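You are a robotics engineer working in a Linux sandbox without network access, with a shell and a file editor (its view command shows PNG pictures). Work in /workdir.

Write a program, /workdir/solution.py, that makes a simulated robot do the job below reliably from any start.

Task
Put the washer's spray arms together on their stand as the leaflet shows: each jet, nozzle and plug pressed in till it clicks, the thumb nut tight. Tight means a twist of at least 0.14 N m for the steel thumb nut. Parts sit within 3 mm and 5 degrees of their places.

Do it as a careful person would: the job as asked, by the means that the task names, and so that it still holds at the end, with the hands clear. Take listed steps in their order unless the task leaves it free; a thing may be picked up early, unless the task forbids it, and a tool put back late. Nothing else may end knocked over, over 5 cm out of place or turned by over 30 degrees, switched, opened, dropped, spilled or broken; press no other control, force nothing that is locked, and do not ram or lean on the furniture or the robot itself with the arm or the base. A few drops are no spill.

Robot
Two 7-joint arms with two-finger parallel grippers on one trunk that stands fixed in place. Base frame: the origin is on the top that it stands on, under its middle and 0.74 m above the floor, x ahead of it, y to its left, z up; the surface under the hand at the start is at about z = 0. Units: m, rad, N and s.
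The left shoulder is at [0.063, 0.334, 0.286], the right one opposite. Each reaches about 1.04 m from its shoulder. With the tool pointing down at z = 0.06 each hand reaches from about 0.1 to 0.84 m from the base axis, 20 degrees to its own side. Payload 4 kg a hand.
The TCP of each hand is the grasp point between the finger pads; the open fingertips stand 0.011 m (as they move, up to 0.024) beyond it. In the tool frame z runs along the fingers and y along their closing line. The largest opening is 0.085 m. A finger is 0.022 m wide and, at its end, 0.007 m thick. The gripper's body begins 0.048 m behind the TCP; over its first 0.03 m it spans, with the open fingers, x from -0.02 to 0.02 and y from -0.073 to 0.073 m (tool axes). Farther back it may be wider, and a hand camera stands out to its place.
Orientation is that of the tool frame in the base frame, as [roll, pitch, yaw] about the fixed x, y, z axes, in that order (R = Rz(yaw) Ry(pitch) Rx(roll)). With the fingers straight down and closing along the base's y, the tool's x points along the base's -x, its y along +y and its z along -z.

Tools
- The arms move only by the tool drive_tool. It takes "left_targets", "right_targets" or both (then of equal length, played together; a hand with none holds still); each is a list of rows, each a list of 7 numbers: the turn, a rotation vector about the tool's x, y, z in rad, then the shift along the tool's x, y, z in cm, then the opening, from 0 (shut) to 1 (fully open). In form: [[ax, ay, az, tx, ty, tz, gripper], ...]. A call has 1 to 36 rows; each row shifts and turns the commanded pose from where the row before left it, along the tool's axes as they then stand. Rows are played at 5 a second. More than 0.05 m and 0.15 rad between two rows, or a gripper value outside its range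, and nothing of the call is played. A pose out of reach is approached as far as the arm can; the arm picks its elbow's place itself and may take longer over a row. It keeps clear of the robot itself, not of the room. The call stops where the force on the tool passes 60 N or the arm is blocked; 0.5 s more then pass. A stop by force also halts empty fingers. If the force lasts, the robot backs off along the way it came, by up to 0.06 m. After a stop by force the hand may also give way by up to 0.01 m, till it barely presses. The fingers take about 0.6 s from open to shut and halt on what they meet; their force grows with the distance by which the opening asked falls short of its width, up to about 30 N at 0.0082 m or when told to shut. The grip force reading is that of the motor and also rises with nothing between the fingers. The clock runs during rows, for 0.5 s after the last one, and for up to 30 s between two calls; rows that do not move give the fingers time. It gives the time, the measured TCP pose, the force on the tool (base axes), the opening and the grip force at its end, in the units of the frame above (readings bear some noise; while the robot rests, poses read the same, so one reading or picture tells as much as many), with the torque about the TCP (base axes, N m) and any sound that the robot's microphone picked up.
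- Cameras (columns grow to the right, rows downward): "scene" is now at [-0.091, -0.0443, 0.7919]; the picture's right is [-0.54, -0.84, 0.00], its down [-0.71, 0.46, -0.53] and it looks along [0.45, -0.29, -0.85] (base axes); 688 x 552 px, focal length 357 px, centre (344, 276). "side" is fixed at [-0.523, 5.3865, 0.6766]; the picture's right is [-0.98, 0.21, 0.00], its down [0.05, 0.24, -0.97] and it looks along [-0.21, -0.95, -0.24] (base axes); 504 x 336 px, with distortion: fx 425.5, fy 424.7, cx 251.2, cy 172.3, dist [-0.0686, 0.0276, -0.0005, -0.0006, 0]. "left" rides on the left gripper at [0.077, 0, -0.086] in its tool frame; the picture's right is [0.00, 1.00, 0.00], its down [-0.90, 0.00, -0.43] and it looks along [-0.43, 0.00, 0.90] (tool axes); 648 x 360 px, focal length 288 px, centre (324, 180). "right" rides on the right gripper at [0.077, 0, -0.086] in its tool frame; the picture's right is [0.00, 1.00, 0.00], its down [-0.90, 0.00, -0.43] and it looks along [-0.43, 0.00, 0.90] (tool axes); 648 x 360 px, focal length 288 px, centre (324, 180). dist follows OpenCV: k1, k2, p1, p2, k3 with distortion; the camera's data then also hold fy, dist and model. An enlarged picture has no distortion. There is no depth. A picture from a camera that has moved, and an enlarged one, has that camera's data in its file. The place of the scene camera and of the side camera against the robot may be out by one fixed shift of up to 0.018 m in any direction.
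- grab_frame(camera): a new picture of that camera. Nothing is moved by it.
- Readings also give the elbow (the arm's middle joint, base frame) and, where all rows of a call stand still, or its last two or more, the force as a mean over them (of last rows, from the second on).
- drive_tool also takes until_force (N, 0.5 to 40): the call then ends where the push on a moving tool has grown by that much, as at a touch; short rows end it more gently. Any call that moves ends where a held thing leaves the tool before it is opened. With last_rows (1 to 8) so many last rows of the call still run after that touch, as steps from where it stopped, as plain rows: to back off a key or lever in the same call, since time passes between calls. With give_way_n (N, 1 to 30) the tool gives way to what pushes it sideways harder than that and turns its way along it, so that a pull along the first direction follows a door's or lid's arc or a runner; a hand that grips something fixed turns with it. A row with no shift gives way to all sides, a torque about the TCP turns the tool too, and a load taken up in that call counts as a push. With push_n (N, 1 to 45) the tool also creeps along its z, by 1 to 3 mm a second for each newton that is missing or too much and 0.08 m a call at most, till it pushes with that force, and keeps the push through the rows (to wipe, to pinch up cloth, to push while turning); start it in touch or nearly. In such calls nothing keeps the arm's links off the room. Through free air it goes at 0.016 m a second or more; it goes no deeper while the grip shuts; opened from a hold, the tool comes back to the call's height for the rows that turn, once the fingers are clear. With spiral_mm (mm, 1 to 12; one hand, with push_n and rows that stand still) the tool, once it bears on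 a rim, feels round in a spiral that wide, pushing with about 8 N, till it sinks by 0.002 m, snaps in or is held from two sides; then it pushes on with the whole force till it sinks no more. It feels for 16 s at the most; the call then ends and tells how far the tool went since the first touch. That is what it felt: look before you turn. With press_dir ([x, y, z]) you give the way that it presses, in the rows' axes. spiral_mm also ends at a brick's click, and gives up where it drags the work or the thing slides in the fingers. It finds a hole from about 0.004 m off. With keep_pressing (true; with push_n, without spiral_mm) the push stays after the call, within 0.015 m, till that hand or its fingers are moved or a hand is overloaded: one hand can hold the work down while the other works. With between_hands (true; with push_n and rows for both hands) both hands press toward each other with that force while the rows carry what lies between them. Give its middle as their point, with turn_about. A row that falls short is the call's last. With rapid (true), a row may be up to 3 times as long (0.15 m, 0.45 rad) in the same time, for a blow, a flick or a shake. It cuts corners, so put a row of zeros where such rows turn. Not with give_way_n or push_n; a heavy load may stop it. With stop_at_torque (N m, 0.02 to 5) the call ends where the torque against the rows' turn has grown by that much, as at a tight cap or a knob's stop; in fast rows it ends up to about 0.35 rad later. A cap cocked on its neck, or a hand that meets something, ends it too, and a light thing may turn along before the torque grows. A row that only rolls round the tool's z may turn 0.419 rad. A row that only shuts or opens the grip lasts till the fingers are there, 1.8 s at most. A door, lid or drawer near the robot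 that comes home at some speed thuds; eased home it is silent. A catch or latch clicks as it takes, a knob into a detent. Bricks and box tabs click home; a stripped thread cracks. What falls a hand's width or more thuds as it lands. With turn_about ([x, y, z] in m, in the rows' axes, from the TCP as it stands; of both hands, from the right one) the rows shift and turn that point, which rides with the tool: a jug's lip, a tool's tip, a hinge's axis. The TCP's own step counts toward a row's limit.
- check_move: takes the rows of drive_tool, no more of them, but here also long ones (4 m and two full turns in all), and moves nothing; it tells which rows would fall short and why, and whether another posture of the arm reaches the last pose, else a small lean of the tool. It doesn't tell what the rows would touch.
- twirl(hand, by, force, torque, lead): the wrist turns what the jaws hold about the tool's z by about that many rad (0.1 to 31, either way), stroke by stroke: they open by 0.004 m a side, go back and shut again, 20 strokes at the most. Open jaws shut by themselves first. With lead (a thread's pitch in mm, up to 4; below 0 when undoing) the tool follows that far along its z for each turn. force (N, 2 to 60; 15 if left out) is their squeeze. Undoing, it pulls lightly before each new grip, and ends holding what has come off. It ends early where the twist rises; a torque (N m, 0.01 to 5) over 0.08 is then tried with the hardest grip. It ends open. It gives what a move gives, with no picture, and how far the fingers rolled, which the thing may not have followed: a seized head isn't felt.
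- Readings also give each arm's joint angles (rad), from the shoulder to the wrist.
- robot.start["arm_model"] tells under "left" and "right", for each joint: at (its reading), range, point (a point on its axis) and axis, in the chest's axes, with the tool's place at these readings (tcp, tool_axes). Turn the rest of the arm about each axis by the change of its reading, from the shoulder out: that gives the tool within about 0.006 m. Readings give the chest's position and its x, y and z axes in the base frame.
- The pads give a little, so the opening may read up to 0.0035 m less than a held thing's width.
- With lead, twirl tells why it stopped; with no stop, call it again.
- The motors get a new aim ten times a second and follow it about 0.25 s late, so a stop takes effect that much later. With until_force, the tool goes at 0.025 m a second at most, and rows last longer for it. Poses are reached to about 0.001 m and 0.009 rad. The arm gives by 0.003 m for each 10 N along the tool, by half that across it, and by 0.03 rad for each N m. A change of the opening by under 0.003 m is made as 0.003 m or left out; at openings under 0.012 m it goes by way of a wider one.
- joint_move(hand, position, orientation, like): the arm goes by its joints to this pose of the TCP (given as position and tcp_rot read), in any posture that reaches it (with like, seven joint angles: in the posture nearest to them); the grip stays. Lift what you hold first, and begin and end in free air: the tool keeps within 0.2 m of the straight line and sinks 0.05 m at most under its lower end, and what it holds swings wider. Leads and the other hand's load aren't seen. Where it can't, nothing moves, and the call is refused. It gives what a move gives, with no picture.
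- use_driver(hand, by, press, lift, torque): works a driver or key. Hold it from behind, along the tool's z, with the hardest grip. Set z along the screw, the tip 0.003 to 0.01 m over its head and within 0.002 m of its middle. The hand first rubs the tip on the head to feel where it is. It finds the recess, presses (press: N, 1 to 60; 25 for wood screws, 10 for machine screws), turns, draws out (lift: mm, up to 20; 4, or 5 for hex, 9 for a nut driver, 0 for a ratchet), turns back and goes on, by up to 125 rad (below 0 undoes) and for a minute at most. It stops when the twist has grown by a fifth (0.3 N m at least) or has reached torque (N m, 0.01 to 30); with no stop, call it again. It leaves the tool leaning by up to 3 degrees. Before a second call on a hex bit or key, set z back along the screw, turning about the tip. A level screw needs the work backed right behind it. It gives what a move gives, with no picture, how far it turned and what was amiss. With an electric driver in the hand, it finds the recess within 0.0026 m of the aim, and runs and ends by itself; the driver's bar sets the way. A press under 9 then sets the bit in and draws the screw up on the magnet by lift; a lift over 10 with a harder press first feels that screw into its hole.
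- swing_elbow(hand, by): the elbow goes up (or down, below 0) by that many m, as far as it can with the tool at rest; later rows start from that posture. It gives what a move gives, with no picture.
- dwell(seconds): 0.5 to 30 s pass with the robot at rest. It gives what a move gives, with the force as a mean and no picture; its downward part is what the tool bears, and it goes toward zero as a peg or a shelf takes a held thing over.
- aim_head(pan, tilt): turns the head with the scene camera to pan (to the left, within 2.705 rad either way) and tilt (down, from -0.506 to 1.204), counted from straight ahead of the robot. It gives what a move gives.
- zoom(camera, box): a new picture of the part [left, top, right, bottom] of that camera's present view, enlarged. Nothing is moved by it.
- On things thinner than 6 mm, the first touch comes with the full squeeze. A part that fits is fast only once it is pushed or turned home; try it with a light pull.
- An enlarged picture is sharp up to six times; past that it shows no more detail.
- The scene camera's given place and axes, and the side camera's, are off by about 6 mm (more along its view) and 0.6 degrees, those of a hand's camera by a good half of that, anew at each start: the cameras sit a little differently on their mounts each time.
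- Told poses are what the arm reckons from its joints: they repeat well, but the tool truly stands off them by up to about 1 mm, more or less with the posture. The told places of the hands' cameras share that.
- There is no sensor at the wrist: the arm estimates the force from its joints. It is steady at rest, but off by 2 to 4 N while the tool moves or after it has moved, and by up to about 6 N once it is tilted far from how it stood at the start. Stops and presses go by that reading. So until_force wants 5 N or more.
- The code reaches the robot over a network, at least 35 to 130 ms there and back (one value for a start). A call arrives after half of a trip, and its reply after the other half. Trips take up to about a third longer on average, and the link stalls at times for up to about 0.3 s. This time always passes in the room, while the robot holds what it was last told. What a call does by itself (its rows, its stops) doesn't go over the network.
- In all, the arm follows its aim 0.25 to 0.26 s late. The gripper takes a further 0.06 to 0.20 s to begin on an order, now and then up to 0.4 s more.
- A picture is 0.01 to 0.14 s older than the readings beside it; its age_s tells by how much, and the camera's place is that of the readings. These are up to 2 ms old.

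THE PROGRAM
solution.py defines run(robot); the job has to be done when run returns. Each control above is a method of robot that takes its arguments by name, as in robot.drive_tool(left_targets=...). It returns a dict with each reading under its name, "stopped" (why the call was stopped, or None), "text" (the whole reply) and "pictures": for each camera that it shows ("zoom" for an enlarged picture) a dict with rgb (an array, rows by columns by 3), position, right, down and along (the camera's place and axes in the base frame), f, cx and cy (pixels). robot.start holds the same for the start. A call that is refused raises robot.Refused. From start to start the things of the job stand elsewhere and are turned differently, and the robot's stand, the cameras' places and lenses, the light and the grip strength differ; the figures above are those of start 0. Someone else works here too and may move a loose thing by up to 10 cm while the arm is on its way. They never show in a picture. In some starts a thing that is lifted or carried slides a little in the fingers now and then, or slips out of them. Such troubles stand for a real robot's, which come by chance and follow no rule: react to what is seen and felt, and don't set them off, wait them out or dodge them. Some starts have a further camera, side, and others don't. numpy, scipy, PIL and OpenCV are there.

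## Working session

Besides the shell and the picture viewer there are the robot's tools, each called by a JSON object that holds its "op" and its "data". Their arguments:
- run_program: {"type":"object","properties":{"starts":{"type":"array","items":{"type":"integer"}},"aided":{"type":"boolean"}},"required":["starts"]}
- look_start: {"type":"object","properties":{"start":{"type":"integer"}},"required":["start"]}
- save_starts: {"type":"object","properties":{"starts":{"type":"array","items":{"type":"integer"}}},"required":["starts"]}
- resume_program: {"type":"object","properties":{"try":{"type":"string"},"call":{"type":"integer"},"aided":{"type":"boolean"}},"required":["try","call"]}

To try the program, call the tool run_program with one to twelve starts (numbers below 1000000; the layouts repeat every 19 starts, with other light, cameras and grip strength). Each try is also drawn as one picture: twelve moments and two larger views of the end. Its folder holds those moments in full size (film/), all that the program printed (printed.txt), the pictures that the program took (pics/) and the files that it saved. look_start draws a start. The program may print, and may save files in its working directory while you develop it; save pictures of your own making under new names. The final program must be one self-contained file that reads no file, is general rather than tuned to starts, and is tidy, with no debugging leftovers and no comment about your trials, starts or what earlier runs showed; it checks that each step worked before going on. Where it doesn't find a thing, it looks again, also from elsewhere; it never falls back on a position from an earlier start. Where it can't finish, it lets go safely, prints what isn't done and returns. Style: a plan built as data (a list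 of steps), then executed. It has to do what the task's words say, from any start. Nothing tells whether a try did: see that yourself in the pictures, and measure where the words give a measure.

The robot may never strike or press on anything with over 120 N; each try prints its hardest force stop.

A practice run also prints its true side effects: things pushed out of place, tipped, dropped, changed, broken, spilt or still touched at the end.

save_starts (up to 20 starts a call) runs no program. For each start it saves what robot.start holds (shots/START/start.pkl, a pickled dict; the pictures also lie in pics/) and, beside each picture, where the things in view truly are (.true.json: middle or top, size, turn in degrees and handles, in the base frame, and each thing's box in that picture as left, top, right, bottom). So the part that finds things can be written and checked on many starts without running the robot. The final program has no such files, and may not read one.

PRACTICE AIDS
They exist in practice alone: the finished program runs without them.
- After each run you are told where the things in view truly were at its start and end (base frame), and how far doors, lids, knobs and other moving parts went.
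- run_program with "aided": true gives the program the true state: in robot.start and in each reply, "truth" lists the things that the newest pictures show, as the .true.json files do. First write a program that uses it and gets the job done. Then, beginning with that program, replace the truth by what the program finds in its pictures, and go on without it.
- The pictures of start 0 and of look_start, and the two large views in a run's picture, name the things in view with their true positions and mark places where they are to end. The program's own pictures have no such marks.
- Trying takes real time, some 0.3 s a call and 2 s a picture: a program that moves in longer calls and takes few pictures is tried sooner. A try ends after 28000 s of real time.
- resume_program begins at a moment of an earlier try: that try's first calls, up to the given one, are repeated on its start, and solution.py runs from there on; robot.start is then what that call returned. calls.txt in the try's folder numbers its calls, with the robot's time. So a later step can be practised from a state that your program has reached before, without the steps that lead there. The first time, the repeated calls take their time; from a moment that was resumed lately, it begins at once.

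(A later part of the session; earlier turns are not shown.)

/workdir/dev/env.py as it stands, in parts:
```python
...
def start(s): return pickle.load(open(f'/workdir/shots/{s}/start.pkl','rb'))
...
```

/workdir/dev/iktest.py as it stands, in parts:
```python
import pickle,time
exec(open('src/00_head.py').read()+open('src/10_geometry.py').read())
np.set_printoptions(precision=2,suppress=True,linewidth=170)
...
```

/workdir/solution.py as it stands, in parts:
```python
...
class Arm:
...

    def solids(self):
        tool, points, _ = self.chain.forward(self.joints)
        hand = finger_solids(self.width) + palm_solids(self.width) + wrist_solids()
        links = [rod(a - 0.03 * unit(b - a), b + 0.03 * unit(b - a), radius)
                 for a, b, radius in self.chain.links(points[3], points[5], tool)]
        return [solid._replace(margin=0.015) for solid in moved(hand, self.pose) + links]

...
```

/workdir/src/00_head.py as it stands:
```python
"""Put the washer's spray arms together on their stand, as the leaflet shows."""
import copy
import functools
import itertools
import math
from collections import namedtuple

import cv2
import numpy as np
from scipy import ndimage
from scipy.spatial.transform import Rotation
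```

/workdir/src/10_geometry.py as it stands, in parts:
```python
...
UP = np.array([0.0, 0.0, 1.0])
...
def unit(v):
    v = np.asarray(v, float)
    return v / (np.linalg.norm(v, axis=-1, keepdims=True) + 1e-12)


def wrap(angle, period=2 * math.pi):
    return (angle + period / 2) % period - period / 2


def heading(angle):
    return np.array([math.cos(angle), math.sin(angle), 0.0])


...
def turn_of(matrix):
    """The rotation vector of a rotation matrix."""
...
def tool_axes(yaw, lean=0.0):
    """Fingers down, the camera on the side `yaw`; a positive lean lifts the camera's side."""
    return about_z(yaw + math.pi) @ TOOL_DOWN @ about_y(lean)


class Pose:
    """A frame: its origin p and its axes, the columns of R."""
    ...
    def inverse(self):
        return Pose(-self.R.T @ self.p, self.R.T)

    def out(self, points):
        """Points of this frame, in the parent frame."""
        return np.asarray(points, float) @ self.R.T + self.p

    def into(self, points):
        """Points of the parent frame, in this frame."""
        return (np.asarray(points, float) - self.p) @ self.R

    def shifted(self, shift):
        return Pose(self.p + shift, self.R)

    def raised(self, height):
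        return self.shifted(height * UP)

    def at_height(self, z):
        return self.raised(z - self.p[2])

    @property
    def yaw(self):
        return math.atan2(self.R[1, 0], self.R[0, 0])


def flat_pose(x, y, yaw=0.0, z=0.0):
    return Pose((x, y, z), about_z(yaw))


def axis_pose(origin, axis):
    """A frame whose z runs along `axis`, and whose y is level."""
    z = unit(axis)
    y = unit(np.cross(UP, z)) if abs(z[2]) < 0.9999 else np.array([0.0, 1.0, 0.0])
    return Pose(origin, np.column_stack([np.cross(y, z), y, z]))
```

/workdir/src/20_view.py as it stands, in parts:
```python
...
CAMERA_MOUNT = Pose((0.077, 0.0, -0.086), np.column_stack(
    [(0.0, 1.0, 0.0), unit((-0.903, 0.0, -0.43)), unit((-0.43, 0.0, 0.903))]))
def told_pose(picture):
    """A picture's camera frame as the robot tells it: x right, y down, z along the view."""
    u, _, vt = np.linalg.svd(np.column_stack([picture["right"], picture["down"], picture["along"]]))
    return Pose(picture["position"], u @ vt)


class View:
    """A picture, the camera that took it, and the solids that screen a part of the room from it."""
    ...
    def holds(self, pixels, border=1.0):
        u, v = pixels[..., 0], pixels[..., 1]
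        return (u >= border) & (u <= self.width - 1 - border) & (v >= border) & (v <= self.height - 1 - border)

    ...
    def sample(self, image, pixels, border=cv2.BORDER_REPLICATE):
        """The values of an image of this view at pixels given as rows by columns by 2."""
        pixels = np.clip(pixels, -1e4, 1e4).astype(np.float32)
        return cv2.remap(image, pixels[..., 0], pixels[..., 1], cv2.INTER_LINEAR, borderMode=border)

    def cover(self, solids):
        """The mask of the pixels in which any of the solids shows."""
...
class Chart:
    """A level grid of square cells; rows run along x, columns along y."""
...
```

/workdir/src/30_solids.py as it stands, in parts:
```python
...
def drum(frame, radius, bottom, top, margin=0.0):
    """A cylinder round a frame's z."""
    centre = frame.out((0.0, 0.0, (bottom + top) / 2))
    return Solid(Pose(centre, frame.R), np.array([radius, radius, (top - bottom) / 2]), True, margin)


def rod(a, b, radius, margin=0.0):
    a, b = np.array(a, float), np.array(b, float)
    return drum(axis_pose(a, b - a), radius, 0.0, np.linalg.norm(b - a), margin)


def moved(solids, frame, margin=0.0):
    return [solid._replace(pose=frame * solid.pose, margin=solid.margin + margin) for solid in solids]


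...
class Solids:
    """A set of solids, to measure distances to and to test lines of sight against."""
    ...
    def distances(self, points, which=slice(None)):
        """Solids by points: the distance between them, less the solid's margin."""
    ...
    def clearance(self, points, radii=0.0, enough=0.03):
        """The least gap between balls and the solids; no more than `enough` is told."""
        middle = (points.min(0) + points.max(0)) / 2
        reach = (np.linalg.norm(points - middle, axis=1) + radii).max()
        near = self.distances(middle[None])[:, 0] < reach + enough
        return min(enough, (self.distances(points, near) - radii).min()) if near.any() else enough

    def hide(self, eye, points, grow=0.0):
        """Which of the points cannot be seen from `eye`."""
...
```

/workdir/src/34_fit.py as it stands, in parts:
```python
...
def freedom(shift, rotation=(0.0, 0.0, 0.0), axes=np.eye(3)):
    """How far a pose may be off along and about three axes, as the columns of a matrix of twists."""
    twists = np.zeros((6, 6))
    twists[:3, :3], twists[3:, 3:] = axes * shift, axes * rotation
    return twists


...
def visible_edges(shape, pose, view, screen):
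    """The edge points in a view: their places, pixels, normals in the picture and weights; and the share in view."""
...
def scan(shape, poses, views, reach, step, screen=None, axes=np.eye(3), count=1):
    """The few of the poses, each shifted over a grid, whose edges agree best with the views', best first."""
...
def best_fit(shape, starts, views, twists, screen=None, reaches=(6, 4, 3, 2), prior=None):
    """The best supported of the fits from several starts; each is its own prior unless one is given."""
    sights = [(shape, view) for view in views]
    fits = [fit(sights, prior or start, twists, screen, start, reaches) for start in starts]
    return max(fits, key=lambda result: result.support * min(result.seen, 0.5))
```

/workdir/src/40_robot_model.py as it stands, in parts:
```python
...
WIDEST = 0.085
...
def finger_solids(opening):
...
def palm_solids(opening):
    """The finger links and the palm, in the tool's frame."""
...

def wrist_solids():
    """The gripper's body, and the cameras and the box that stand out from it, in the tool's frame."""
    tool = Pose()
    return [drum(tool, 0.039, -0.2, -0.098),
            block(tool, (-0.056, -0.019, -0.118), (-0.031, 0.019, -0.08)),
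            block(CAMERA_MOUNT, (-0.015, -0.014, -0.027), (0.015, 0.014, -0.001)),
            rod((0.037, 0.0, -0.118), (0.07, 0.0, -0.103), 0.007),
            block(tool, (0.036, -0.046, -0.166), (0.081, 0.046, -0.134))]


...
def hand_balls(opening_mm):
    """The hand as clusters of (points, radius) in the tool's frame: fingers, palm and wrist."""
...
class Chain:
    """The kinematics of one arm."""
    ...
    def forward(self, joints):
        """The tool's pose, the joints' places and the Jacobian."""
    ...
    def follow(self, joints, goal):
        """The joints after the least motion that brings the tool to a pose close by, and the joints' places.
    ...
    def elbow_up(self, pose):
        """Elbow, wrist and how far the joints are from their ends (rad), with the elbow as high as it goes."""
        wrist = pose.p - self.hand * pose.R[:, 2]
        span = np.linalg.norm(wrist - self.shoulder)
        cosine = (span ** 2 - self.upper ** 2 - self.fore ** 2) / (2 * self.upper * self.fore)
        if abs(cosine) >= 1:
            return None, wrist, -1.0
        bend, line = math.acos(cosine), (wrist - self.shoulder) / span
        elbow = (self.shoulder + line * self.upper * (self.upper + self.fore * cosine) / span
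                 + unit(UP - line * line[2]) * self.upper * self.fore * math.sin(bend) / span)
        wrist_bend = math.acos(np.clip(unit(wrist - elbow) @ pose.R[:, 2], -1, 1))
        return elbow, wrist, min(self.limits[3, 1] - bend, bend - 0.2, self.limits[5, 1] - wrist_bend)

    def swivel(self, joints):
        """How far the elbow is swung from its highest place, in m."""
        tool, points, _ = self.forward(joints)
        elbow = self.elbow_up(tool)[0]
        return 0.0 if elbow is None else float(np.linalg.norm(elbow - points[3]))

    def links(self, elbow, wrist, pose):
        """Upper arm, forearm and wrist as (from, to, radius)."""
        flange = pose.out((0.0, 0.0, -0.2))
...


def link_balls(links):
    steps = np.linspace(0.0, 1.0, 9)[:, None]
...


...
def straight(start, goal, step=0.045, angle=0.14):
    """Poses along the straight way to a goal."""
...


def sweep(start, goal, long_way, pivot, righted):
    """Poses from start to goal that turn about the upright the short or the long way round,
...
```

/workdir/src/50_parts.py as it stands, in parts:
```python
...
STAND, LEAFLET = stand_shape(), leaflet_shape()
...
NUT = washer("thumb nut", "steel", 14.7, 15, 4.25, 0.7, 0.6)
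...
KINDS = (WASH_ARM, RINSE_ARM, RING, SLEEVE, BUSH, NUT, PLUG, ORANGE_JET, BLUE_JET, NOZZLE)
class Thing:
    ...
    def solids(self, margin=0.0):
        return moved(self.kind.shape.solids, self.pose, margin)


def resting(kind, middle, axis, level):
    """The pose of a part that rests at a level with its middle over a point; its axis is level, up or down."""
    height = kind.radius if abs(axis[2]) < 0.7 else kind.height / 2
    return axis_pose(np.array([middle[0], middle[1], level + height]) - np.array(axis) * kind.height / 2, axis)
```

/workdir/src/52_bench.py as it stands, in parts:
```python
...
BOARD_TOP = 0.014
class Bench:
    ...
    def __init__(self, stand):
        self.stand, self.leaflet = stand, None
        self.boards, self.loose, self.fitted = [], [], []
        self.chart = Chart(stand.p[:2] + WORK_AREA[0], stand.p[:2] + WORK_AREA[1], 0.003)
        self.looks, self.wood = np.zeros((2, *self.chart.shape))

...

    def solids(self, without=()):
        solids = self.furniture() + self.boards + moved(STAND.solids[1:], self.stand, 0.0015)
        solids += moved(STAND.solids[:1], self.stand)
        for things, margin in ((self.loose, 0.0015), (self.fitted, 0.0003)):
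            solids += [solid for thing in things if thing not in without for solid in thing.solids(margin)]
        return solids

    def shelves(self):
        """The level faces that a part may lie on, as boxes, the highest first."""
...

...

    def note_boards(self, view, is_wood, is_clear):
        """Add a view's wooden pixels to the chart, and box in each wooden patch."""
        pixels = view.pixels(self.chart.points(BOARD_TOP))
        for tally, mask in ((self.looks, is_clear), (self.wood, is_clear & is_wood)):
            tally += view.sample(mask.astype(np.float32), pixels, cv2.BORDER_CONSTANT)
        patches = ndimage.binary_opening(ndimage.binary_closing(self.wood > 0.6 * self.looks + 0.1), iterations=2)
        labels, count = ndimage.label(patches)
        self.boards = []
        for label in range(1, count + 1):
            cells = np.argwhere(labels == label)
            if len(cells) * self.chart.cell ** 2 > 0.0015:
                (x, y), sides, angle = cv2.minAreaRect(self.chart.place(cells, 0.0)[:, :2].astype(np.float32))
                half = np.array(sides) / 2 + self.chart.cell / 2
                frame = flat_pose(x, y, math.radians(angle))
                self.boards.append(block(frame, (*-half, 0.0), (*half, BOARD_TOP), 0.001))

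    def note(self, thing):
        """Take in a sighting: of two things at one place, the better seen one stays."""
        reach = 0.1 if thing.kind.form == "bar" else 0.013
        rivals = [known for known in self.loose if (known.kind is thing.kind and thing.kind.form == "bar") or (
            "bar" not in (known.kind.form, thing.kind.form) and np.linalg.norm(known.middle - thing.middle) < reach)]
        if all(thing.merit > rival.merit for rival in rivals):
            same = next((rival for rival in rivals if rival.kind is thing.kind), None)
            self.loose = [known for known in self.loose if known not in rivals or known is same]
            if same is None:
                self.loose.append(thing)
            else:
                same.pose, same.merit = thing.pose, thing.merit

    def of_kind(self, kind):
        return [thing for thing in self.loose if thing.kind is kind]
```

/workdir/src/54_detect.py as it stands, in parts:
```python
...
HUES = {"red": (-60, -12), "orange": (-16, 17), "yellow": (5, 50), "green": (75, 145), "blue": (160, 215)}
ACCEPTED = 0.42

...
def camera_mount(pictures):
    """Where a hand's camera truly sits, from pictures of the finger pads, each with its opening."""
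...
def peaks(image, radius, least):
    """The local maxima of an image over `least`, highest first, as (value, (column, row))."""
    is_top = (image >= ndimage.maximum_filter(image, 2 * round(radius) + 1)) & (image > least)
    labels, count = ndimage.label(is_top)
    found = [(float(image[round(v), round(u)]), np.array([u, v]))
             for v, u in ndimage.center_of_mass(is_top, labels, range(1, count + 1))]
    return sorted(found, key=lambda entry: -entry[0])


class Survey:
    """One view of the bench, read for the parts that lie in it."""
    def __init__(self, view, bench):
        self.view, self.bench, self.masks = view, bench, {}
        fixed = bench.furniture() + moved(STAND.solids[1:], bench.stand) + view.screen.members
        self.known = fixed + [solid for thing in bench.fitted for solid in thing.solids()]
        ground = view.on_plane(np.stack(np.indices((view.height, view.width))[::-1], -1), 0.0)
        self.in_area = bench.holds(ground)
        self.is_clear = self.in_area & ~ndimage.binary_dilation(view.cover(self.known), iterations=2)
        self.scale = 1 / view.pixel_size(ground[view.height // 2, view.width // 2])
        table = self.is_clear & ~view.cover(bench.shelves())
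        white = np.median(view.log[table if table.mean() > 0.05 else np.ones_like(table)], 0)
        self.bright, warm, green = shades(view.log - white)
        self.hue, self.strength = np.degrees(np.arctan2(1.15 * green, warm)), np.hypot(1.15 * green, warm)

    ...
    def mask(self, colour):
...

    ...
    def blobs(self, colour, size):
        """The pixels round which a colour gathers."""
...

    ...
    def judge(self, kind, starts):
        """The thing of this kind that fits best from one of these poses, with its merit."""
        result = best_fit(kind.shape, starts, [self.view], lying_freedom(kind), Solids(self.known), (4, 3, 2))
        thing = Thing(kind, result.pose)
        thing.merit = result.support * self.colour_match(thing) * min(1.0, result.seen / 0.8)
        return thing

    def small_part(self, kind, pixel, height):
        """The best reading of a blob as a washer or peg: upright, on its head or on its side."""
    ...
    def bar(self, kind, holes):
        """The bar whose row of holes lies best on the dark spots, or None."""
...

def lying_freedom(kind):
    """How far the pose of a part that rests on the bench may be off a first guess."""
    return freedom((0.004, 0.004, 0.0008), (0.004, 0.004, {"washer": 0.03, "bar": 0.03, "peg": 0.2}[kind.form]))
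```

```bash
cd /workdir; python3 - <<'E'
p='src/40_robot_model.py';s=open(p).read()
s=s.replace('''        wrist_bend = math.acos(np.clip(unit(wrist - elbow) @ pose.R[:, 2], -1, 1))
        return elbow, wrist, min(self.limits[3, 1] - bend, bend - 0.2, self.limits[5, 1] - wrist_bend)
''','''        wrist_bend = angle_between(wrist - elbow, pose.R[:, 2])
        wrist_axis = cross(wrist - elbow, pose.R[:, 2])
        turns = (bend, angle_between(cross(line, UP), -wrist_axis), wrist_bend, angle_between(-wrist_axis, pose.R[:, 1]))
        return elbow, wrist, min(*(self.limits[3:, 1] - turns), bend - 0.2, wrist_bend - 0.1)
''')
s=s.replace('''def wrist_solids():''','''def wrist_solids():''')
open(p,'w').write(s)
p='src/10_geometry.py';s=open(p).read()
s=s.replace('''def wrap(angle''','''def cross(a, b):
    return np.array([a[1] * b[2] - a[2] * b[1], a[2] * b[0] - a[0] * b[2], a[0] * b[1] - a[1] * b[0]])


def angle_between(a, b):
    normal = cross(a, b)
    return math.atan2(math.sqrt(normal @ normal), a @ b)


def wrap(angle''')
s=s.replace('''    @property
    def yaw(self):''','''    def apart(self, other):
        """The distance and the angle between two poses."""
        return np.linalg.norm(other.p - self.p), np.linalg.norm(turn_of(self.R.T @ other.R))

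    def is_near(self, other, distance, angle):
        return all(np.less(self.apart(other), (distance, angle)))

    @property
    def yaw(self):''')
s=s.replace("y = unit(np.cross(UP, z))","y = unit(cross(UP, z))").replace("[np.cross(y, z), y, z]","[cross(y, z), y, z]")
open(p,'w').write(s)
E
cat > src/60_arm.py <<'E'
# ---------------------------------------------------------------- one arm

FRAME = np.array([648.0, 360.0])
FOCAL_LENGTH = 288.0


class Setback(Exception):
    """A step did not work this time."""


class Arm:
    """One arm with its hand and camera: plans its ways, drives it and keeps its readings."""

    def __init__(self, robot, side, readings, bench):
        self.robot, self.side, self.readings, self.bench = robot, side, readings, bench
        chest = Pose(readings["chest position"], np.transpose(readings["chest axes"]))
        self.chain = Chain(readings["arm_model"][side], chest)
        self.foot = drum(Pose((*self.chain.points[0][:2], 0.0)), 0.052, 0.0, self.chain.shoulder[2] + 0.06, 0.006)
        self.mount, self.is_calibrated = CAMERA_MOUNT, False
        self.aim, self.drift = self.measured(), np.zeros(3)
        self.grip = self.opening = self.width
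        self.held = None
        self.clicks = 0
        self.other = self.home = None
        self.note_camera(readings["pictures"].get(side))

    # readings

    def reading(self, name):
        return self.readings[f"{self.side}_{name}"]

    def measured(self):
        return Pose(self.reading("position"), Rotation.from_euler("xyz", self.reading("tcp_rot")).as_matrix())

    @property
    def pose(self):
        """Where the tool is, in the frame in which the pictures are measured."""
        return self.aim.shifted(self.drift)

    @property
    def joints(self):
        return np.array(self.reading("joint angles"))

    @property
    def width(self):
        return self.reading("gripper_width")

    @property
    def force(self):
        return np.array(self.reading("force"))

    def call(self, control, **arguments):
        reply = getattr(self.robot, control)(**arguments)
        self.readings.update((key, value) for key, value in reply.items() if key != "pictures")
        self.clicks += bool(re.search("heard:.*(snap|click)", reply["text"]))
        return reply

    # pictures

    def note_camera(self, picture):
        """The tool's pose as a picture's camera tells it, which is steadier than the tool's own reading."""
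        if picture is None:
            return None
        tool = told_pose(picture) * CAMERA_MOUNT.inverse()
        if np.linalg.norm(tool.p - self.aim.p) < 0.005:
            self.drift = tool.p - self.aim.p
        return tool

    def picture(self, box):
        return self.call("zoom", camera=self.side, box=[float(edge) for edge in box])["pictures"]["zoom"]

    def calibrate(self):
        """Find the camera's true place on the hand from the finger pads, wide open and half open."""
        pictures = []
        for opening, box in ((WIDEST, (130, 190, 518, 360)), (0.04, (216, 185, 432, 305))):
            self.set_grip(opening)
            pictures.append((self.picture(box), self.width))
        mount, support = camera_mount(pictures)
        if support > 0.75:
            self.mount, self.is_calibrated = mount, True

    def look(self, box):
        picture = self.picture(box)
        tool = self.note_camera(picture)
        hand = moved(finger_solids(self.width) + palm_solids(self.width), tool)
        screen = hand + self.link_solids() + [self.foot, self.other.foot] + self.other.body()
        view = View(picture, tool * self.mount, Solids(screen))
        view.tool = tool
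        return view

    def frame_pixels(self, pose, points):
        """Where points show in the camera's whole picture with the tool at a pose."""
        local = (pose * self.mount).into(points)
        return FRAME / 2 + FOCAL_LENGTH * local[:, :2] / np.maximum(local[:, 2:], 1e-3)

    def look_at(self, points, border):
        """An enlarged view of the points and of a border round them."""
        points = np.reshape(points, (-1, 3))
        around = (points[:, None] + border * np.vstack([self.pose.R, -self.pose.R]) @ np.eye(3)).reshape(-1, 3)
        pixels = np.clip(self.frame_pixels(self.pose, around), 0.0, FRAME)
        size = FRAME * np.clip((np.ptp(pixels, axis=0) / FRAME).max(), 1 / 6, 1.0)
        corner = np.clip((pixels.min(0) + pixels.max(0) - size) / 2, 0.0, FRAME - size)
        return self.look((*corner, *(corner + size)))

    # room

    def link_solids(self, pose=None):
        """The arm's links as they stand, or as they would with the tool at a pose."""
        if pose is None:
            pose, points, _ = self.chain.forward(self.joints)
            elbow, wrist = points[3], points[5]
        else:
            elbow, wrist, _ = self.chain.elbow_up(pose)
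        return [rod(a - 0.03 * unit(b - a), b + 0.03 * unit(b - a), radius)
                for a, b, radius in self.chain.links(elbow, wrist, pose)]

    def body(self, pose=None):
        hand = finger_solids(self.width) + palm_solids(self.width) + wrist_solids()
        return moved(hand, pose or self.pose) + self.link_solids(pose)

    def obstacles(self, extra=(), other_at=None):
        """What the hand, and what the arm's links, have to keep off."""
        shared = self.bench.solids() + list(extra) + [self.other.foot] + moved(self.other.body(other_at), Pose(), 0.015)
        return Solids(shared + [self.foot]), Solids(shared)

    def hand_gap(self, pose, opening, solids, load=None):
        """The least gap between the hand with its load and the solids, or the table under all but the fingers."""
        clusters = hand_balls(round(opening * 1000)) + ([] if load is None else [(load, 0.0)])
        gap = min(pose.out(points)[:, 2].min() - radius for points, radius in clusters[1:])
        for points, radius in clusters:
            if gap < 0:
                break
            gap = min(gap, solids.clearance(pose.out(points), radius))
        return gap

    def ease(self, pose, solids):
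        """How far the joints are from their ends at a pose, in rad; below zero where the arm cannot take it."""
        elbow, wrist, slack = self.chain.elbow_up(pose)
        if slack > 0 and solids.clearance(*link_balls(self.chain.links(elbow, wrist, pose))) < 0.01:
            return -1.0
        return slack

    def joints_along(self, joints, poses, solids):
        """The joints at the end of a way, or None if the arm cannot follow it with its links in the clear."""
        for pose in poses:
            reached = self.chain.follow(joints, pose)
            if reached is None:
                return None
            joints, points = reached
            if solids.clearance(*link_balls(self.chain.links(points[3], points[5], pose))) < 0.0:
                return None
        return joints

    def ways(self, start, goal, opening, solids):
        """Ways to a goal that keep the hand in the clear: up, across and down; the low and short ones first."""
        load = self.held and self.held.pose.out(self.held.kind.points)

        def free(poses, gap):
            return all(self.hand_gap(pose, opening, solids, load) >= gap for pose in poses)

        def halved(first, poses):
            return [straight(a, b, 1.0, 0.075)[0] for a, b in zip([first] + poses, poses)]

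        least = min(0.0, self.hand_gap(start, opening, solids, load))
        if start.is_near(goal, 0.05, 0.3) and free(straight(start, goal, 0.01), least + 0.001):
            yield straight(start, goal)
        lowest = max(start.p[2], goal.p[2], 0.06)
        heights = [lowest] + [z for z in (0.09, 0.13, 0.18, 0.24, 0.31, 0.38) if z > lowest + 0.015]
        found = []
        for height, long_way, righted, pivot in itertools.product(
                heights, (False, True), (False, True), (None, self.chain.shoulder)):
            top, over = start.at_height(height), goal.at_height(height)
            across = sweep(top, over, long_way, pivot, righted)
            up = straight(start, top) if height > start.p[2] + 1e-4 else []
            down = straight(over, goal) if height > goal.p[2] + 1e-4 else []
            found.append((len(up + across + down) + 40 * height + (pivot is not None), up, top, across, down))
        for _, up, top, across, down in sorted(found, key=lambda way: way[0]):
            if (free(across[::-1], 0.012) and free(halved(top, across), 0.012)
                    and free(up + halved(start, up), least) and free(down + halved(across[-1], down), 0.0)):
                yield up + across + down

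    def legs(self, start, joints, goal, opening, obstacles):
        """Ways to a goal that the joints can follow, each with the joints at its end."""
        for way in itertools.islice(self.ways(start, goal, opening, obstacles[0]), 20):
            reached = self.joints_along(joints, way, obstacles[1])
            if reached is not None:
                yield way, reached

    def routes(self, goal, opening, obstacles):
        """Ways from here to a goal: direct ones, then ones by a stop on the way with the joints at ease."""
        yield from itertools.islice(self.legs(self.pose, self.joints, goal, opening, obstacles), 3)
        shoulder = self.chain.shoulder
        bearings = [math.atan2(*(pose.p - shoulder)[1::-1]) for pose in (self.pose, goal)]
        for height, bearing in itertools.product((0.2, 0.36), (np.mean(bearings), 0.0)):
            stop = Pose(shoulder + 0.4 * heading(bearing), tool_axes(bearing)).at_height(height)
            for first, joints in itertools.islice(self.legs(self.pose, self.joints, stop, opening, obstacles), 1):
                for second, reached in itertools.islice(self.legs(stop, joints, goal, opening, obstacles), 1):
                    yield first + second, reached

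    def in_reach(self, poses):
        stride = math.ceil(len(poses) / 35)
        rows = self.rows(poses[stride - 1:-1:stride] + poses[-1:])
        return "fall short" not in self.call("check_move", **{f"{self.side}_targets": rows})["text"]

    # motion

    def rows(self, poses):
        rows, last = [], self.pose
        for pose in poses:
            step = last.inverse() * pose
            rows.append([float(x) for x in (*turn_of(step.R), *(100 * step.p), min(1.0, self.grip / WIDEST))])
            last = pose
        return rows

    def drive(self, poses, **options):
        """Play poses as rows. Tells why the arm stopped short, or None."""
        for first in range(0, len(poses), 36):
            some = poses[first:first + 36]
            reply = self.call("drive_tool", **{f"{self.side}_targets": self.rows(some)}, **options)
            self.aim = some[-1].shifted(-self.drift)
            stopped = reply["stopped"] or ("out of reach" if "out of reach" in reply["text"] else None)
            if stopped:
                self.resume()
                return stopped
        return None

    def resume(self):
        """Take up the tool's pose after a call that ended somewhere else than its rows."""
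        measured = self.measured()
        self.aim = Pose(measured.p, measured.R if self.aim.apart(measured)[1] > 0.012 else self.aim.R)

    def move(self, poses):
        stopped = self.drive(poses)
        if stopped:
            raise Setback(f"the {self.side} arm was stopped: {stopped}")

    def slide(self, goal, step=0.045):
        self.move(straight(self.pose, goal, step))

    def feel(self, goal, force, step=0.004):
        """Go straight to a goal, or as far as to a touch. Tells how far short of the goal the tool is."""
        self.drive(straight(self.pose, goal, step), until_force=force)
        return float(np.linalg.norm(self.measured().p + self.drift - goal.p))

    def set_grip(self, opening):
        self.grip = opening
        self.move([self.pose])
        self.opening = max(self.width, opening)

    def travel(self, goal, then=None, opening=None):
        """Go to a goal by a safe way, such that the tool can go straight on to `then`; the fingers go to `opening`
        meanwhile. False if there is no such way."""
        if self.chain.swivel(self.joints) > 0.09 and self.pose.p[2] > 0.04:
            self.call("swing_elbow", hand=self.side, by=0.3)
        if opening is not None and self.opening > opening + 0.02:
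            self.set_grip(opening)
        after = straight(goal, then) if then else []
        obstacles = self.obstacles()
        for way, joints in self.routes(goal, max(self.opening, opening or 0.0), obstacles):
            if self.joints_along(joints, after, obstacles[1]) is not None and self.in_reach(way + after):
                if opening is not None:
                    self.grip = self.opening = opening
                self.move(way)
                return True
        return False

    def choose_home(self):
        """A high pose beside the work, as far out as the walls allow."""
        shoulder, furniture = self.chain.shoulder, Solids(self.bench.furniture())
        for bearing in math.copysign(1, shoulder[1]) * np.linspace(1.3, -0.2, 7):
            self.home = Pose(shoulder + 0.29 * heading(bearing), tool_axes(bearing)).at_height(0.39)
            if self.hand_gap(self.home, WIDEST, furniture) > 0.025:
                break

    def park(self):
        return self.pose.is_near(self.home, 0.02, 0.2) or self.travel(self.home)

    def take_turn(self):
        """Have the other arm make room."""
        if not (self.other.park() or (self.park() and self.other.park())):
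            raise Setback(f"the {self.other.side} arm finds no way out of the work")
E
cat > src/70_scout.py <<'E'
# ---------------------------------------------------------------- looking round

SURVEY_BOXES = ((0, 0, 396, 220), (252, 0, 648, 220))


class Scout:
    """Takes the hands' cameras over the bench, and notes what they show."""

    def __init__(self, bench, arms):
        self.bench, self.arms = bench, arms
        self.kinds = KINDS

    def outlooks(self, points, height, twist):
        """Poses in which a camera looks down from a height, each with its arm and the points that it would show."""
        pitch = height / 3.6
        targets = np.unique(np.round(points[:, :2] / pitch), axis=0) * pitch
        fixed = self.bench.furniture() + [arm.foot for arm in self.arms]
        for arm in self.arms:
            for_hand, for_links = arm.obstacles(other_at=arm.other.home)
            for target, yaw in itertools.product(targets, twist + np.arange(8) * math.pi / 4):
                axes = tool_axes(yaw, 0.27)
                pose = Pose((*(target - 0.06 * height * heading(yaw)[:2]), height) - axes @ CAMERA_MOUNT.p, axes)
                if arm.ease(pose, for_links) > 0.15 and arm.hand_gap(pose, arm.opening, for_hand) > 0.02:
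                    eye, (u, v) = pose.out(CAMERA_MOUNT.p), arm.frame_pixels(pose, points).T
                    shown = (np.abs(u - FRAME[0] / 2) < 260) & (v > 22) & (v < 198)
                    if shown.any():
                        shown[shown] = ~Solids(fixed + arm.link_solids(pose)).hide(eye, points[shown], 0.012)
                        yield arm, pose, shown

    def views_of(self, points, height, twist=0.0):
        """Go from outlook to outlook, the most telling first, till the points are seen; yields the views of each."""
        outlooks, unseen = list(self.outlooks(points, height, twist)), np.ones(len(points), bool)

        def worth(outlook):
            arm, pose, shown = outlook
            distance, angle = arm.pose.apart(pose)
            return np.sum(shown & unseen) / (1 + 0.4 * distance + 0.08 * angle + 0.3 * (not arm.other.is_parked))

        while outlooks:
            outlooks.sort(key=worth)
            arm, pose, shown = outlooks.pop()
            if np.sum(shown & unseen) <= 0.008 * len(points):
                return
            arm.take_turn()
            if not arm.travel(pose):
                outlooks = [o for o in outlooks if o[0] is not arm or not o[1].is_near(pose, 0.15, 0.4)]
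                continue
            if not arm.is_calibrated and not arm.held:
                arm.calibrate()
            if arm.is_calibrated:
                unseen &= ~shown
                yield [arm.look(box) for box in SURVEY_BOXES]

    def area(self, low=WORK_AREA[0], high=WORK_AREA[1], cell=0.04):
        """Points spread over a part of the work place, but for those under the furniture."""
        points = self.bench.stand.out(Chart(np.add(low, cell / 2), high, cell).points(0.01).reshape(-1, 3))
        solids = Solids(self.bench.furniture() + [arm.foot for arm in self.arms])
        return points[(solids.distances(points).min(0) > 0) & self.bench.holds(points)]

    def place_stand(self):
        """Measure the stand and the leaflet behind it. Tells whether the stand is where it was thought to be."""
        bench, views, is_found = self.bench, [], False
        points = bench.stand.out(Chart((-0.1, -0.2), (0.2, 0.21), 0.04).points(0.01).reshape(-1, 3))
        for twist in (0.0, 0.4):
            for new_views in self.views_of(points, 0.47, twist):
                views += new_views
                starts = scan(STAND, [bench.stand * flat_pose(0, 0, a) for a in (-0.06, 0, 0.06)], views,
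                              (0.036, 0.036, 0), 0.003, count=3)
                stand = best_fit(STAND, starts, views, freedom((0.01, 0.01, 0.0002), (0.0003, 0.0003, 0.03)))
                if stand.support < 0.3 or stand.seen < 0.6:
                    continue
                bench.stand, is_found = flat_pose(*stand.pose.p[:2], stand.pose.yaw), True
                poses = [bench.stand * flat_pose(0.19, 0, a) for a in np.linspace(-0.15, 0.15, 7)]
                leaflet = best_fit(LEAFLET, scan(LEAFLET, poses, views, (0.07, 0.11, 0), 0.005, count=5), views,
                                   freedom((0.01, 0.01, 0.002), (0.002, 0.01, 0.04)))
                if leaflet.support > 0.35 and leaflet.seen > 0.25:
                    bench.leaflet = flat_pose(*leaflet.pose.p[:2], leaflet.pose.yaw)
                    return True
        return is_found

    def take_in(self, views):
        for view in views:
            Survey(view, self.bench).take_in(self.kinds)

    def survey(self):
        for views in self.views_of(self.area(), 0.45):
            self.take_in(views)

    def search(self, is_found, near=None):
        """Look round a place, then everywhere, from other sides and closer by, till something is found."""
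        rounds = [(self.area(), 0.42, 0.4), (self.area(cell=0.03), 0.28, 0.0), (self.area(cell=0.03), 0.33, 0.4)]
        if near is not None:
            middle = self.bench.stand.into(near)[:2]
            rounds.insert(0, (self.area(middle - 0.14, middle + 0.14, 0.02), 0.33, 0.0))
        for points, height, twist in rounds:
            for views in self.views_of(points, height, twist):
                self.take_in(views)
                if is_found():
                    return True
        return False
E
python3 - <<'E'
p='/workdir/src/60_arm.py';s=open(p).read()
s=s.replace('''    def park(self):
        return self.pose.is_near(self.home, 0.02, 0.2) or self.travel(self.home)
''','''    @property
    def is_parked(self):
        return self.pose.is_near(self.home, 0.02, 0.2)

    def park(self):
        return self.is_parked or self.travel(self.home)
''')
s=s.replace("border * np.vstack([self.pose.R, -self.pose.R]) @ np.eye(3))","border * np.vstack([self.pose.R.T, -self.pose.R.T]))")
open(p,'w').write(s)
p='/workdir/src/00_head.py';s=open(p).read()
s=s.replace("import math\n","import math\nimport re\n");open(p,'w').write(s)
E
```

```text
(no output)
```

```bash
cd /workdir; python3 - <<'E'
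p='src/52_bench.py';s=open(p).read()
s=s.replace("self.looks, self.wood = np.zeros((2, *self.chart.shape))","self.wood = np.zeros(self.chart.shape, bool)")
s=s.replace('''    def solids(self, without=()):
        solids = self.furniture() + self.boards + moved(STAND.solids[1:], self.stand, 0.0015)
        solids += moved(STAND.solids[:1], self.stand)
        for things, margin in ((self.loose, 0.0015), (self.fitted, 0.0003)):
            solids += [solid for thing in things if thing not in without for solid in thing.solids(margin)]
        return solids
''','''    def solids(self):
        plate, *uprights = moved(STAND.solids, self.stand)
        return (self.furniture() + self.boards + [plate] + moved(uprights, Pose(), 0.001)
                + solids_of(self.loose, 0.001) + solids_of(self.fitted))
''')
a=s.index("    def note_boards");b=s.index("        labels, count")
s=s[:a]+'''    def level_under(self, thing):
        for shelf in self.shelves():
            level = shelf.pose.p[2] + shelf.half[2]
            if level < thing.middle[2] and np.all(np.abs(shelf.pose.into(thing.middle)[:2]) < shelf.half[:2]):
                return level
        return 0.0

    def note_boards(self, view, is_wood, is_clear):
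        """Add a view's wooden pixels to the chart, and box in each wooden patch."""
        pixels = view.pixels(self.chart.points(BOARD_TOP))
        seen, wood = (view.sample(mask.astype(np.float32), pixels, cv2.BORDER_CONSTANT) for mask in (is_clear, is_wood))
        self.wood = np.where(seen > 0.99, wood > 0.5, self.wood)
        patches = ndimage.binary_opening(ndimage.binary_closing(self.wood), iterations=2)
'''+s[b:]
a=s.index("    def note(self");b=s.index("    def of_kind")
s=s[:a]+'''    def note(self, thing):
        """Take in a sighting: of things that claim the same room, a bar stays, or else the better seen one."""
        def rank(one):
            return one.kind.form == "bar", one.merit

        rivals = [known for known in self.loose
                  if known.kind is thing.kind and thing.kind.form == "bar" or known.overlaps(thing)]
        if all(rank(thing) > rank(rival) for rival in rivals):
            self.loose = [known for known in self.loose if known not in rivals] + [thing]

'''+s[b:]
open(p,'w').write(s)

p='src/50_parts.py';s=open(p).read()
s=s.replace('''        return moved(self.kind.shape.solids, self.pose, margin)
''','''        return moved(self.kind.shape.solids, self.pose, margin)

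    def sinks_into(self, solids):
        points = np.vstack([self.pose.out(self.kind.points), self.middle])
        return Solids(solids).clearance(points) < -0.003

    def overlaps(self, other):
        return self.sinks_into(other.solids()) or other.sinks_into(self.solids())


def solids_of(things, margin=0.0):
    return [solid for thing in things for solid in thing.solids(margin)]
''')
open(p,'w').write(s)

p='src/54_detect.py';s=open(p).read()
s=s.replace("ACCEPTED = 0.42","NEW_MERIT, KNOWN_MERIT = 0.47, 0.33")
s=s.replace('''        fixed = bench.furniture() + moved(STAND.solids[1:], bench.stand) + view.screen.members
        self.known = fixed + [solid for thing in bench.fitted for solid in thing.solids()]
''','''        self.fixed = moved(STAND.solids[1:], bench.stand) + solids_of(bench.fitted)
        self.known = self.fixed + bench.furniture() + view.screen.members
''')
s=s.replace('''        self.in_area = bench.holds(ground)
        self.is_clear = self.in_area & ~nd''','''        self.is_clear = bench.holds(ground) & ~nd''')
s=s.replace('''        white = np.median(view.log[table if table.mean() > 0.05 else np.ones_like(table)], 0)
''','''        self.table_share = table.mean()
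        white = np.median(view.log[table if self.table_share > 0.05 else np.ones_like(table)], 0)
''')
a=s.index("    def take_in");b=s.index("def lying_freedom")
s=s[:a]+'''    def sightings(self, kind, holes):
        if kind.form == "bar":
            return [thing for thing in [self.bar(kind, holes)] if thing]
        if kind is NUT:
            bars = [thing for thing in self.bench.loose if thing.kind.form == "bar"]
            drilled = self.view.cover(self.bench.boards + solids_of(bars))
            return [self.small_part(kind, pixel, kind.height) for pixel in holes
                    if not drilled[round(pixel[1]), round(pixel[0])]]
        size = (0.55 if kind.form == "peg" else 0.75) * kind.radius
        return [self.small_part(kind, pixel, kind.height / 2) for pixel in self.blobs(kind.colour, size)]

    def is_in_view(self, thing):
        others = Solids(self.known + solids_of(known for known in self.bench.loose if known is not thing))
        share = visible_edges(thing.kind.shape, thing.pose, self.view, others)[-1]
        return share > (0.6 if thing.kind.form == "bar" else 0.85)

    def take_in(self, kinds):
        """Note the boards and the parts of these kinds, in place of what was known of the ground in view."""
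        bench, holes = self.bench, self.holes()
        if self.table_share > 0.3:
            bench.note_boards(self.view, self.mask("wood"), self.is_clear)
        for kind in kinds:
            expected = [thing for thing in bench.of_kind(kind) if self.is_in_view(thing)]
            bench.loose = [thing for thing in bench.loose if thing not in expected]
            found = [thing for thing in self.sightings(kind, holes) if thing.merit > NEW_MERIT]
            again = [self.judge(kind, [thing.pose]) for thing in expected]
            for thing in found + [thing for thing in again if thing.merit > KNOWN_MERIT]:
                if bench.holds(thing.middle) and not thing.sinks_into(self.fixed):
                    bench.note(thing)


'''+s[b:]
s=s.replace("min(1.0, result.seen / 0.8)","min(1.0, result.seen / (0.55 if kind.form == \"bar\" else 0.8))")
open(p,'w').write(s)
E
sed -i 's/^        self.kinds = KINDS$/        self.kinds = KINDS/' src/70_scout.py; python3 dev/det0.py 2>&1 | cut -c1-110
```

```text
0 left 2 [ 5.05 -1.77 -2.64] [ 0.074 -0.036 -0.093] sup 0.98 11.2s
0 right 2 [-0.73   0.052 -1.267] [-0.151 -0.105 -0.155] sup 0.95 9.0s
stand [ 0.375 -0.449  0.   ] 0.001203840736437132 0.47739056900527344 0.9999999999986241 1.0s
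leaflet [ 0.169 -0.046 -0.   ] 0.00800233504342714 0.60127434567749 0.6380948981252905 0.6s
  view 4.4s 2 0;  view 2.2s 4 0;  view 6.7s 9 1;  view 3.2s 10 1;  view 5.4s 11 1;  view 1.6s 11 1;  view 4.7s
spacer sleeve   m0.61 [ 0.129 -0.039  0.01 ] spacer sleev [-0.478 -0.107 -0.393] yaw 0/62
thumb nut       m0.56 [ 0.229 -0.366  0.006] steel thumb  [-0.478 -0.007 -0.835] yaw 0/159
blue jet        m0.75 [-0.02   0.069  0.014] blue wash je [ 0.036  0.696 -0.793] yaw -18/-18
red nozzle      m0.77 [0.044 0.033 0.012] red rinse no [-0.14   0.866 -0.887] yaw 101/101
brass bush      m0.85 [ 0.022 -0.43   0.002] brass bush [0.434 0.801 0.016] yaw -0/-20
red nozzle      m0.75 [-0.011 -0.177  0.005] red rinse no [ 0.137  0.4   -1.21 ] yaw -66/-66
red nozzle      m0.81 [-0.173 -0.374  0.005] red rinse no [-0.232  0.19  -0.837] yaw 100/100
black end plug  m0.88 [0.208 0.218 0.009] blue wash je [  65.879 -118.917   -0.463] yaw -23/-55
black end plug  m0.90 [0.2   0.349 0.01 ] blue wash je [57.218 11.84  -0.443] yaw 74/-55
blue jet        m0.89 [0.143 0.339 0.009] blue wash je [-0.161  2.282 -0.981] yaw -55/-55
blue jet        m0.83 [0.094 0.339 0.009] blue wash je [-0.783  1.991 -0.967] yaw -151/-151
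wash arm        m0.75 [-0.036  0.212  0.01 ] wide wash ar [-1.243  2.221 -2.471] yaw 12/12
rinse arm       m0.84 [-0.245 -0.048  0.008] narrow rinse [-0.301  0.991 -0.137] yaw 51/141
orange jet      m0.87 [-0.172  0.104  0.007] orange wash  [ 0.6    0.218 -2.178] yaw 114/114
red nozzle      m0.88 [-0.074 -0.173  0.005] red rinse no [ 0.676  0.087 -1.13 ] yaw -102/-102
orange jet      m0.82 [-0.217  0.324  0.009] orange wash  [-0.272  1.809 -1.291] yaw -35/-36
9 left 2 [ 1.227 -3.007 -4.105] [ 0.039  0.084 -0.215] sup 0.94 1.2s
9 right 2 [-1.421 -0.258  9.752] [0.204 0.363 0.028] sup 0.98 0.4s
stand [ 0.375  0.151 -0.001] -0.0005957791302421648 0.48633685440087543 0.9658653956561619 1.1s
leaflet [ 0.216  0.006 -0.002] 0.0020901279868270517 0.48641504195966484 0.3916038551954011 0.7s
  view 5.4s 3 0;  view 2.7s 5 0;  view 6.0s 10 1;  view 4.1s 11 1;  view 1.2s 12 1;  view 4.4s 12 1;  view 4.5
spacer sleeve   m0.85 [-0.047 -0.452  0.01 ] spacer sleev [ 0.249  0.193 -0.259] yaw -0/110
brass bush      m0.78 [ 0.084 -0.277  0.004] brass bush [-0.084  0.546  0.264] yaw -0/-89
thumb nut       m0.58 [ 0.092 -0.392  0.007] steel thumb  [-0.424  0.11  -0.719] yaw -0/26
red nozzle      m0.94 [-0.021 -0.233  0.007] red rinse no [-0.019  0.624 -0.254] yaw 75/75
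red nozzle      m0.87 [ 0.003 -0.494  0.006] red rinse no [ 0.302  0.051 -0.644] yaw -68/-68
red nozzle      m0.93 [-0.261 -0.252  0.007] red rinse no [ 2.392  0.075 -0.577] yaw -59/-59
bearing ring    m0.74 [0.114 0.305 0.006] bearing ring [-1.294  0.854 -0.183] yaw -0/-167
orange jet      m0.80 [0.145 0.213 0.008] orange wash  [-0.758  0.664 -1.971] yaw -45/-44
blue jet        m0.75 [0.167 0.161 0.008] blue wash je [-0.033  1.29  -1.665] yaw -58/-58
black end plug  m0.76 [0.006 0.488 0.009] black end pl [-0.746  2.364 -1.918] yaw 117/117
orange jet      m0.76 [0.069 0.452 0.008] orange wash  [-0.563  3.02  -2.182] yaw 68/68
blue jet        m0.74 [-0.033  0.449  0.01 ] blue wash je [-1.516  1.896 -1.179] yaw -95/-95
wash arm        m0.66 [-0.081  0.217  0.01 ] wide wash ar [-0.82   1.336 -3.319] yaw -5/-5
black end plug  m0.79 [-0.035  0.073  0.014] black end pl [-1.059  0.815 -1.554] yaw 110/110
red nozzle      m0.81 [-0.03  -0.184  0.006] red rinse no [-0.821  0.248 -0.92 ] yaw 83/83
rinse arm       m0.79 [-0.187 -0.096  0.009] narrow rinse [ 0.714  1.8   -0.152] yaw -61/29
blue jet        m0.74 [-0.222  0.424  0.01 ] blue wash je [-0.055  2.562 -1.147] yaw 174/175
blue jet        m0.66 [-0.153  0.465  0.009] blue wash je [-0.304  3.307 -1.927] yaw 175/176
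```

```bash
cd /workdir; python3 - <<'E'
exec(open('/workdir/dev/env.py').read())
for s in (0,9):
    D=pickle.load(open(f'runs/008_start{s}/data.pkl','rb'))
    for d in D[:-1:2]:
        tool=told_pose(d['pic'])*CAMERA_MOUNT.inverse();aim=Pose(*d['aim'])
        print(d['side'],d['tag'],(tool.p-aim.p)*1000,(np.array(d['tcp'])-tool.p)*1000,turn_of(tool.R@aim.R.T)*1000)
print(D[0]['pic']['right'],D[0]['pic']['position'])
E
```

```text
left open [-0.216  0.839  0.196] [ 0.216 -0.839 -0.196] [ 1.155  1.347 -0.597]
right scan [ 0.193 -0.552 -0.729] [-0.297  0.416  1.157] [4.159 3.207 0.9  ]
right scan [ 1.72  -0.61  -0.612] [-0.84   0.034  0.678] [ 4.293  2.796 -0.425]
right half [ 1.63  -0.599 -0.617] [-0.75   0.023  0.683] [ 4.276  2.697 -0.674]
right scan [ 1.545 -0.432 -0.694] [-1.038  0.132  0.777] [ 4.118  2.814 -0.814]
left scan [-0.754  0.949  0.381] [ 0.538 -0.987 -0.085] [ 2.089 -1.623  0.108]
left half [-0.709  0.929  0.471] [ 0.493 -0.967 -0.175] [ 1.892 -1.961 -0.076]
left scan [-0.118  1.17  -0.553] [-0.168 -1.141  0.524] [-1.29   0.031  1.45 ]
left open [0.115 0.393 0.114] [-0.115 -0.393 -0.114] [ 0.569 -0.176 -1.079]
right scan [ 0.599  0.984 -1.5  ] [-1.238 -0.589  1.275] [-3.021 -2.991 -0.036]
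right scan [-0.082  0.431 -2.226] [-0.795 -0.545  1.352] [-1.173 -4.503 -1.31 ]
right half [ 0.113  0.414 -2.274] [-0.989 -0.529  1.401] [-1.564 -3.483 -1.781]
right scan [ 1.238  0.805 -1.932] [-1.203 -0.39   1.557] [ 2.323 -1.267 -2.919]
left scan [-0.78  -0.167  0.141] [ 0.672 -0.44  -0.027] [ 1.013  2.912 -4.574]
left scan [-0.344  0.23   0.753] [ 0.461 -0.526 -0.122] [ 0.94   0.873 -2.504]
left half [-0.529  0.333  0.695] [ 0.646 -0.629 -0.065] [ 0.873  1.695 -2.694]
left scan [0.571 0.095 1.375] [ 0.023 -0.762 -0.08 ] [ 0.388 -1.991 -1.529]
[-0.003  1.     0.001] [0.37  0.521 0.446]
```

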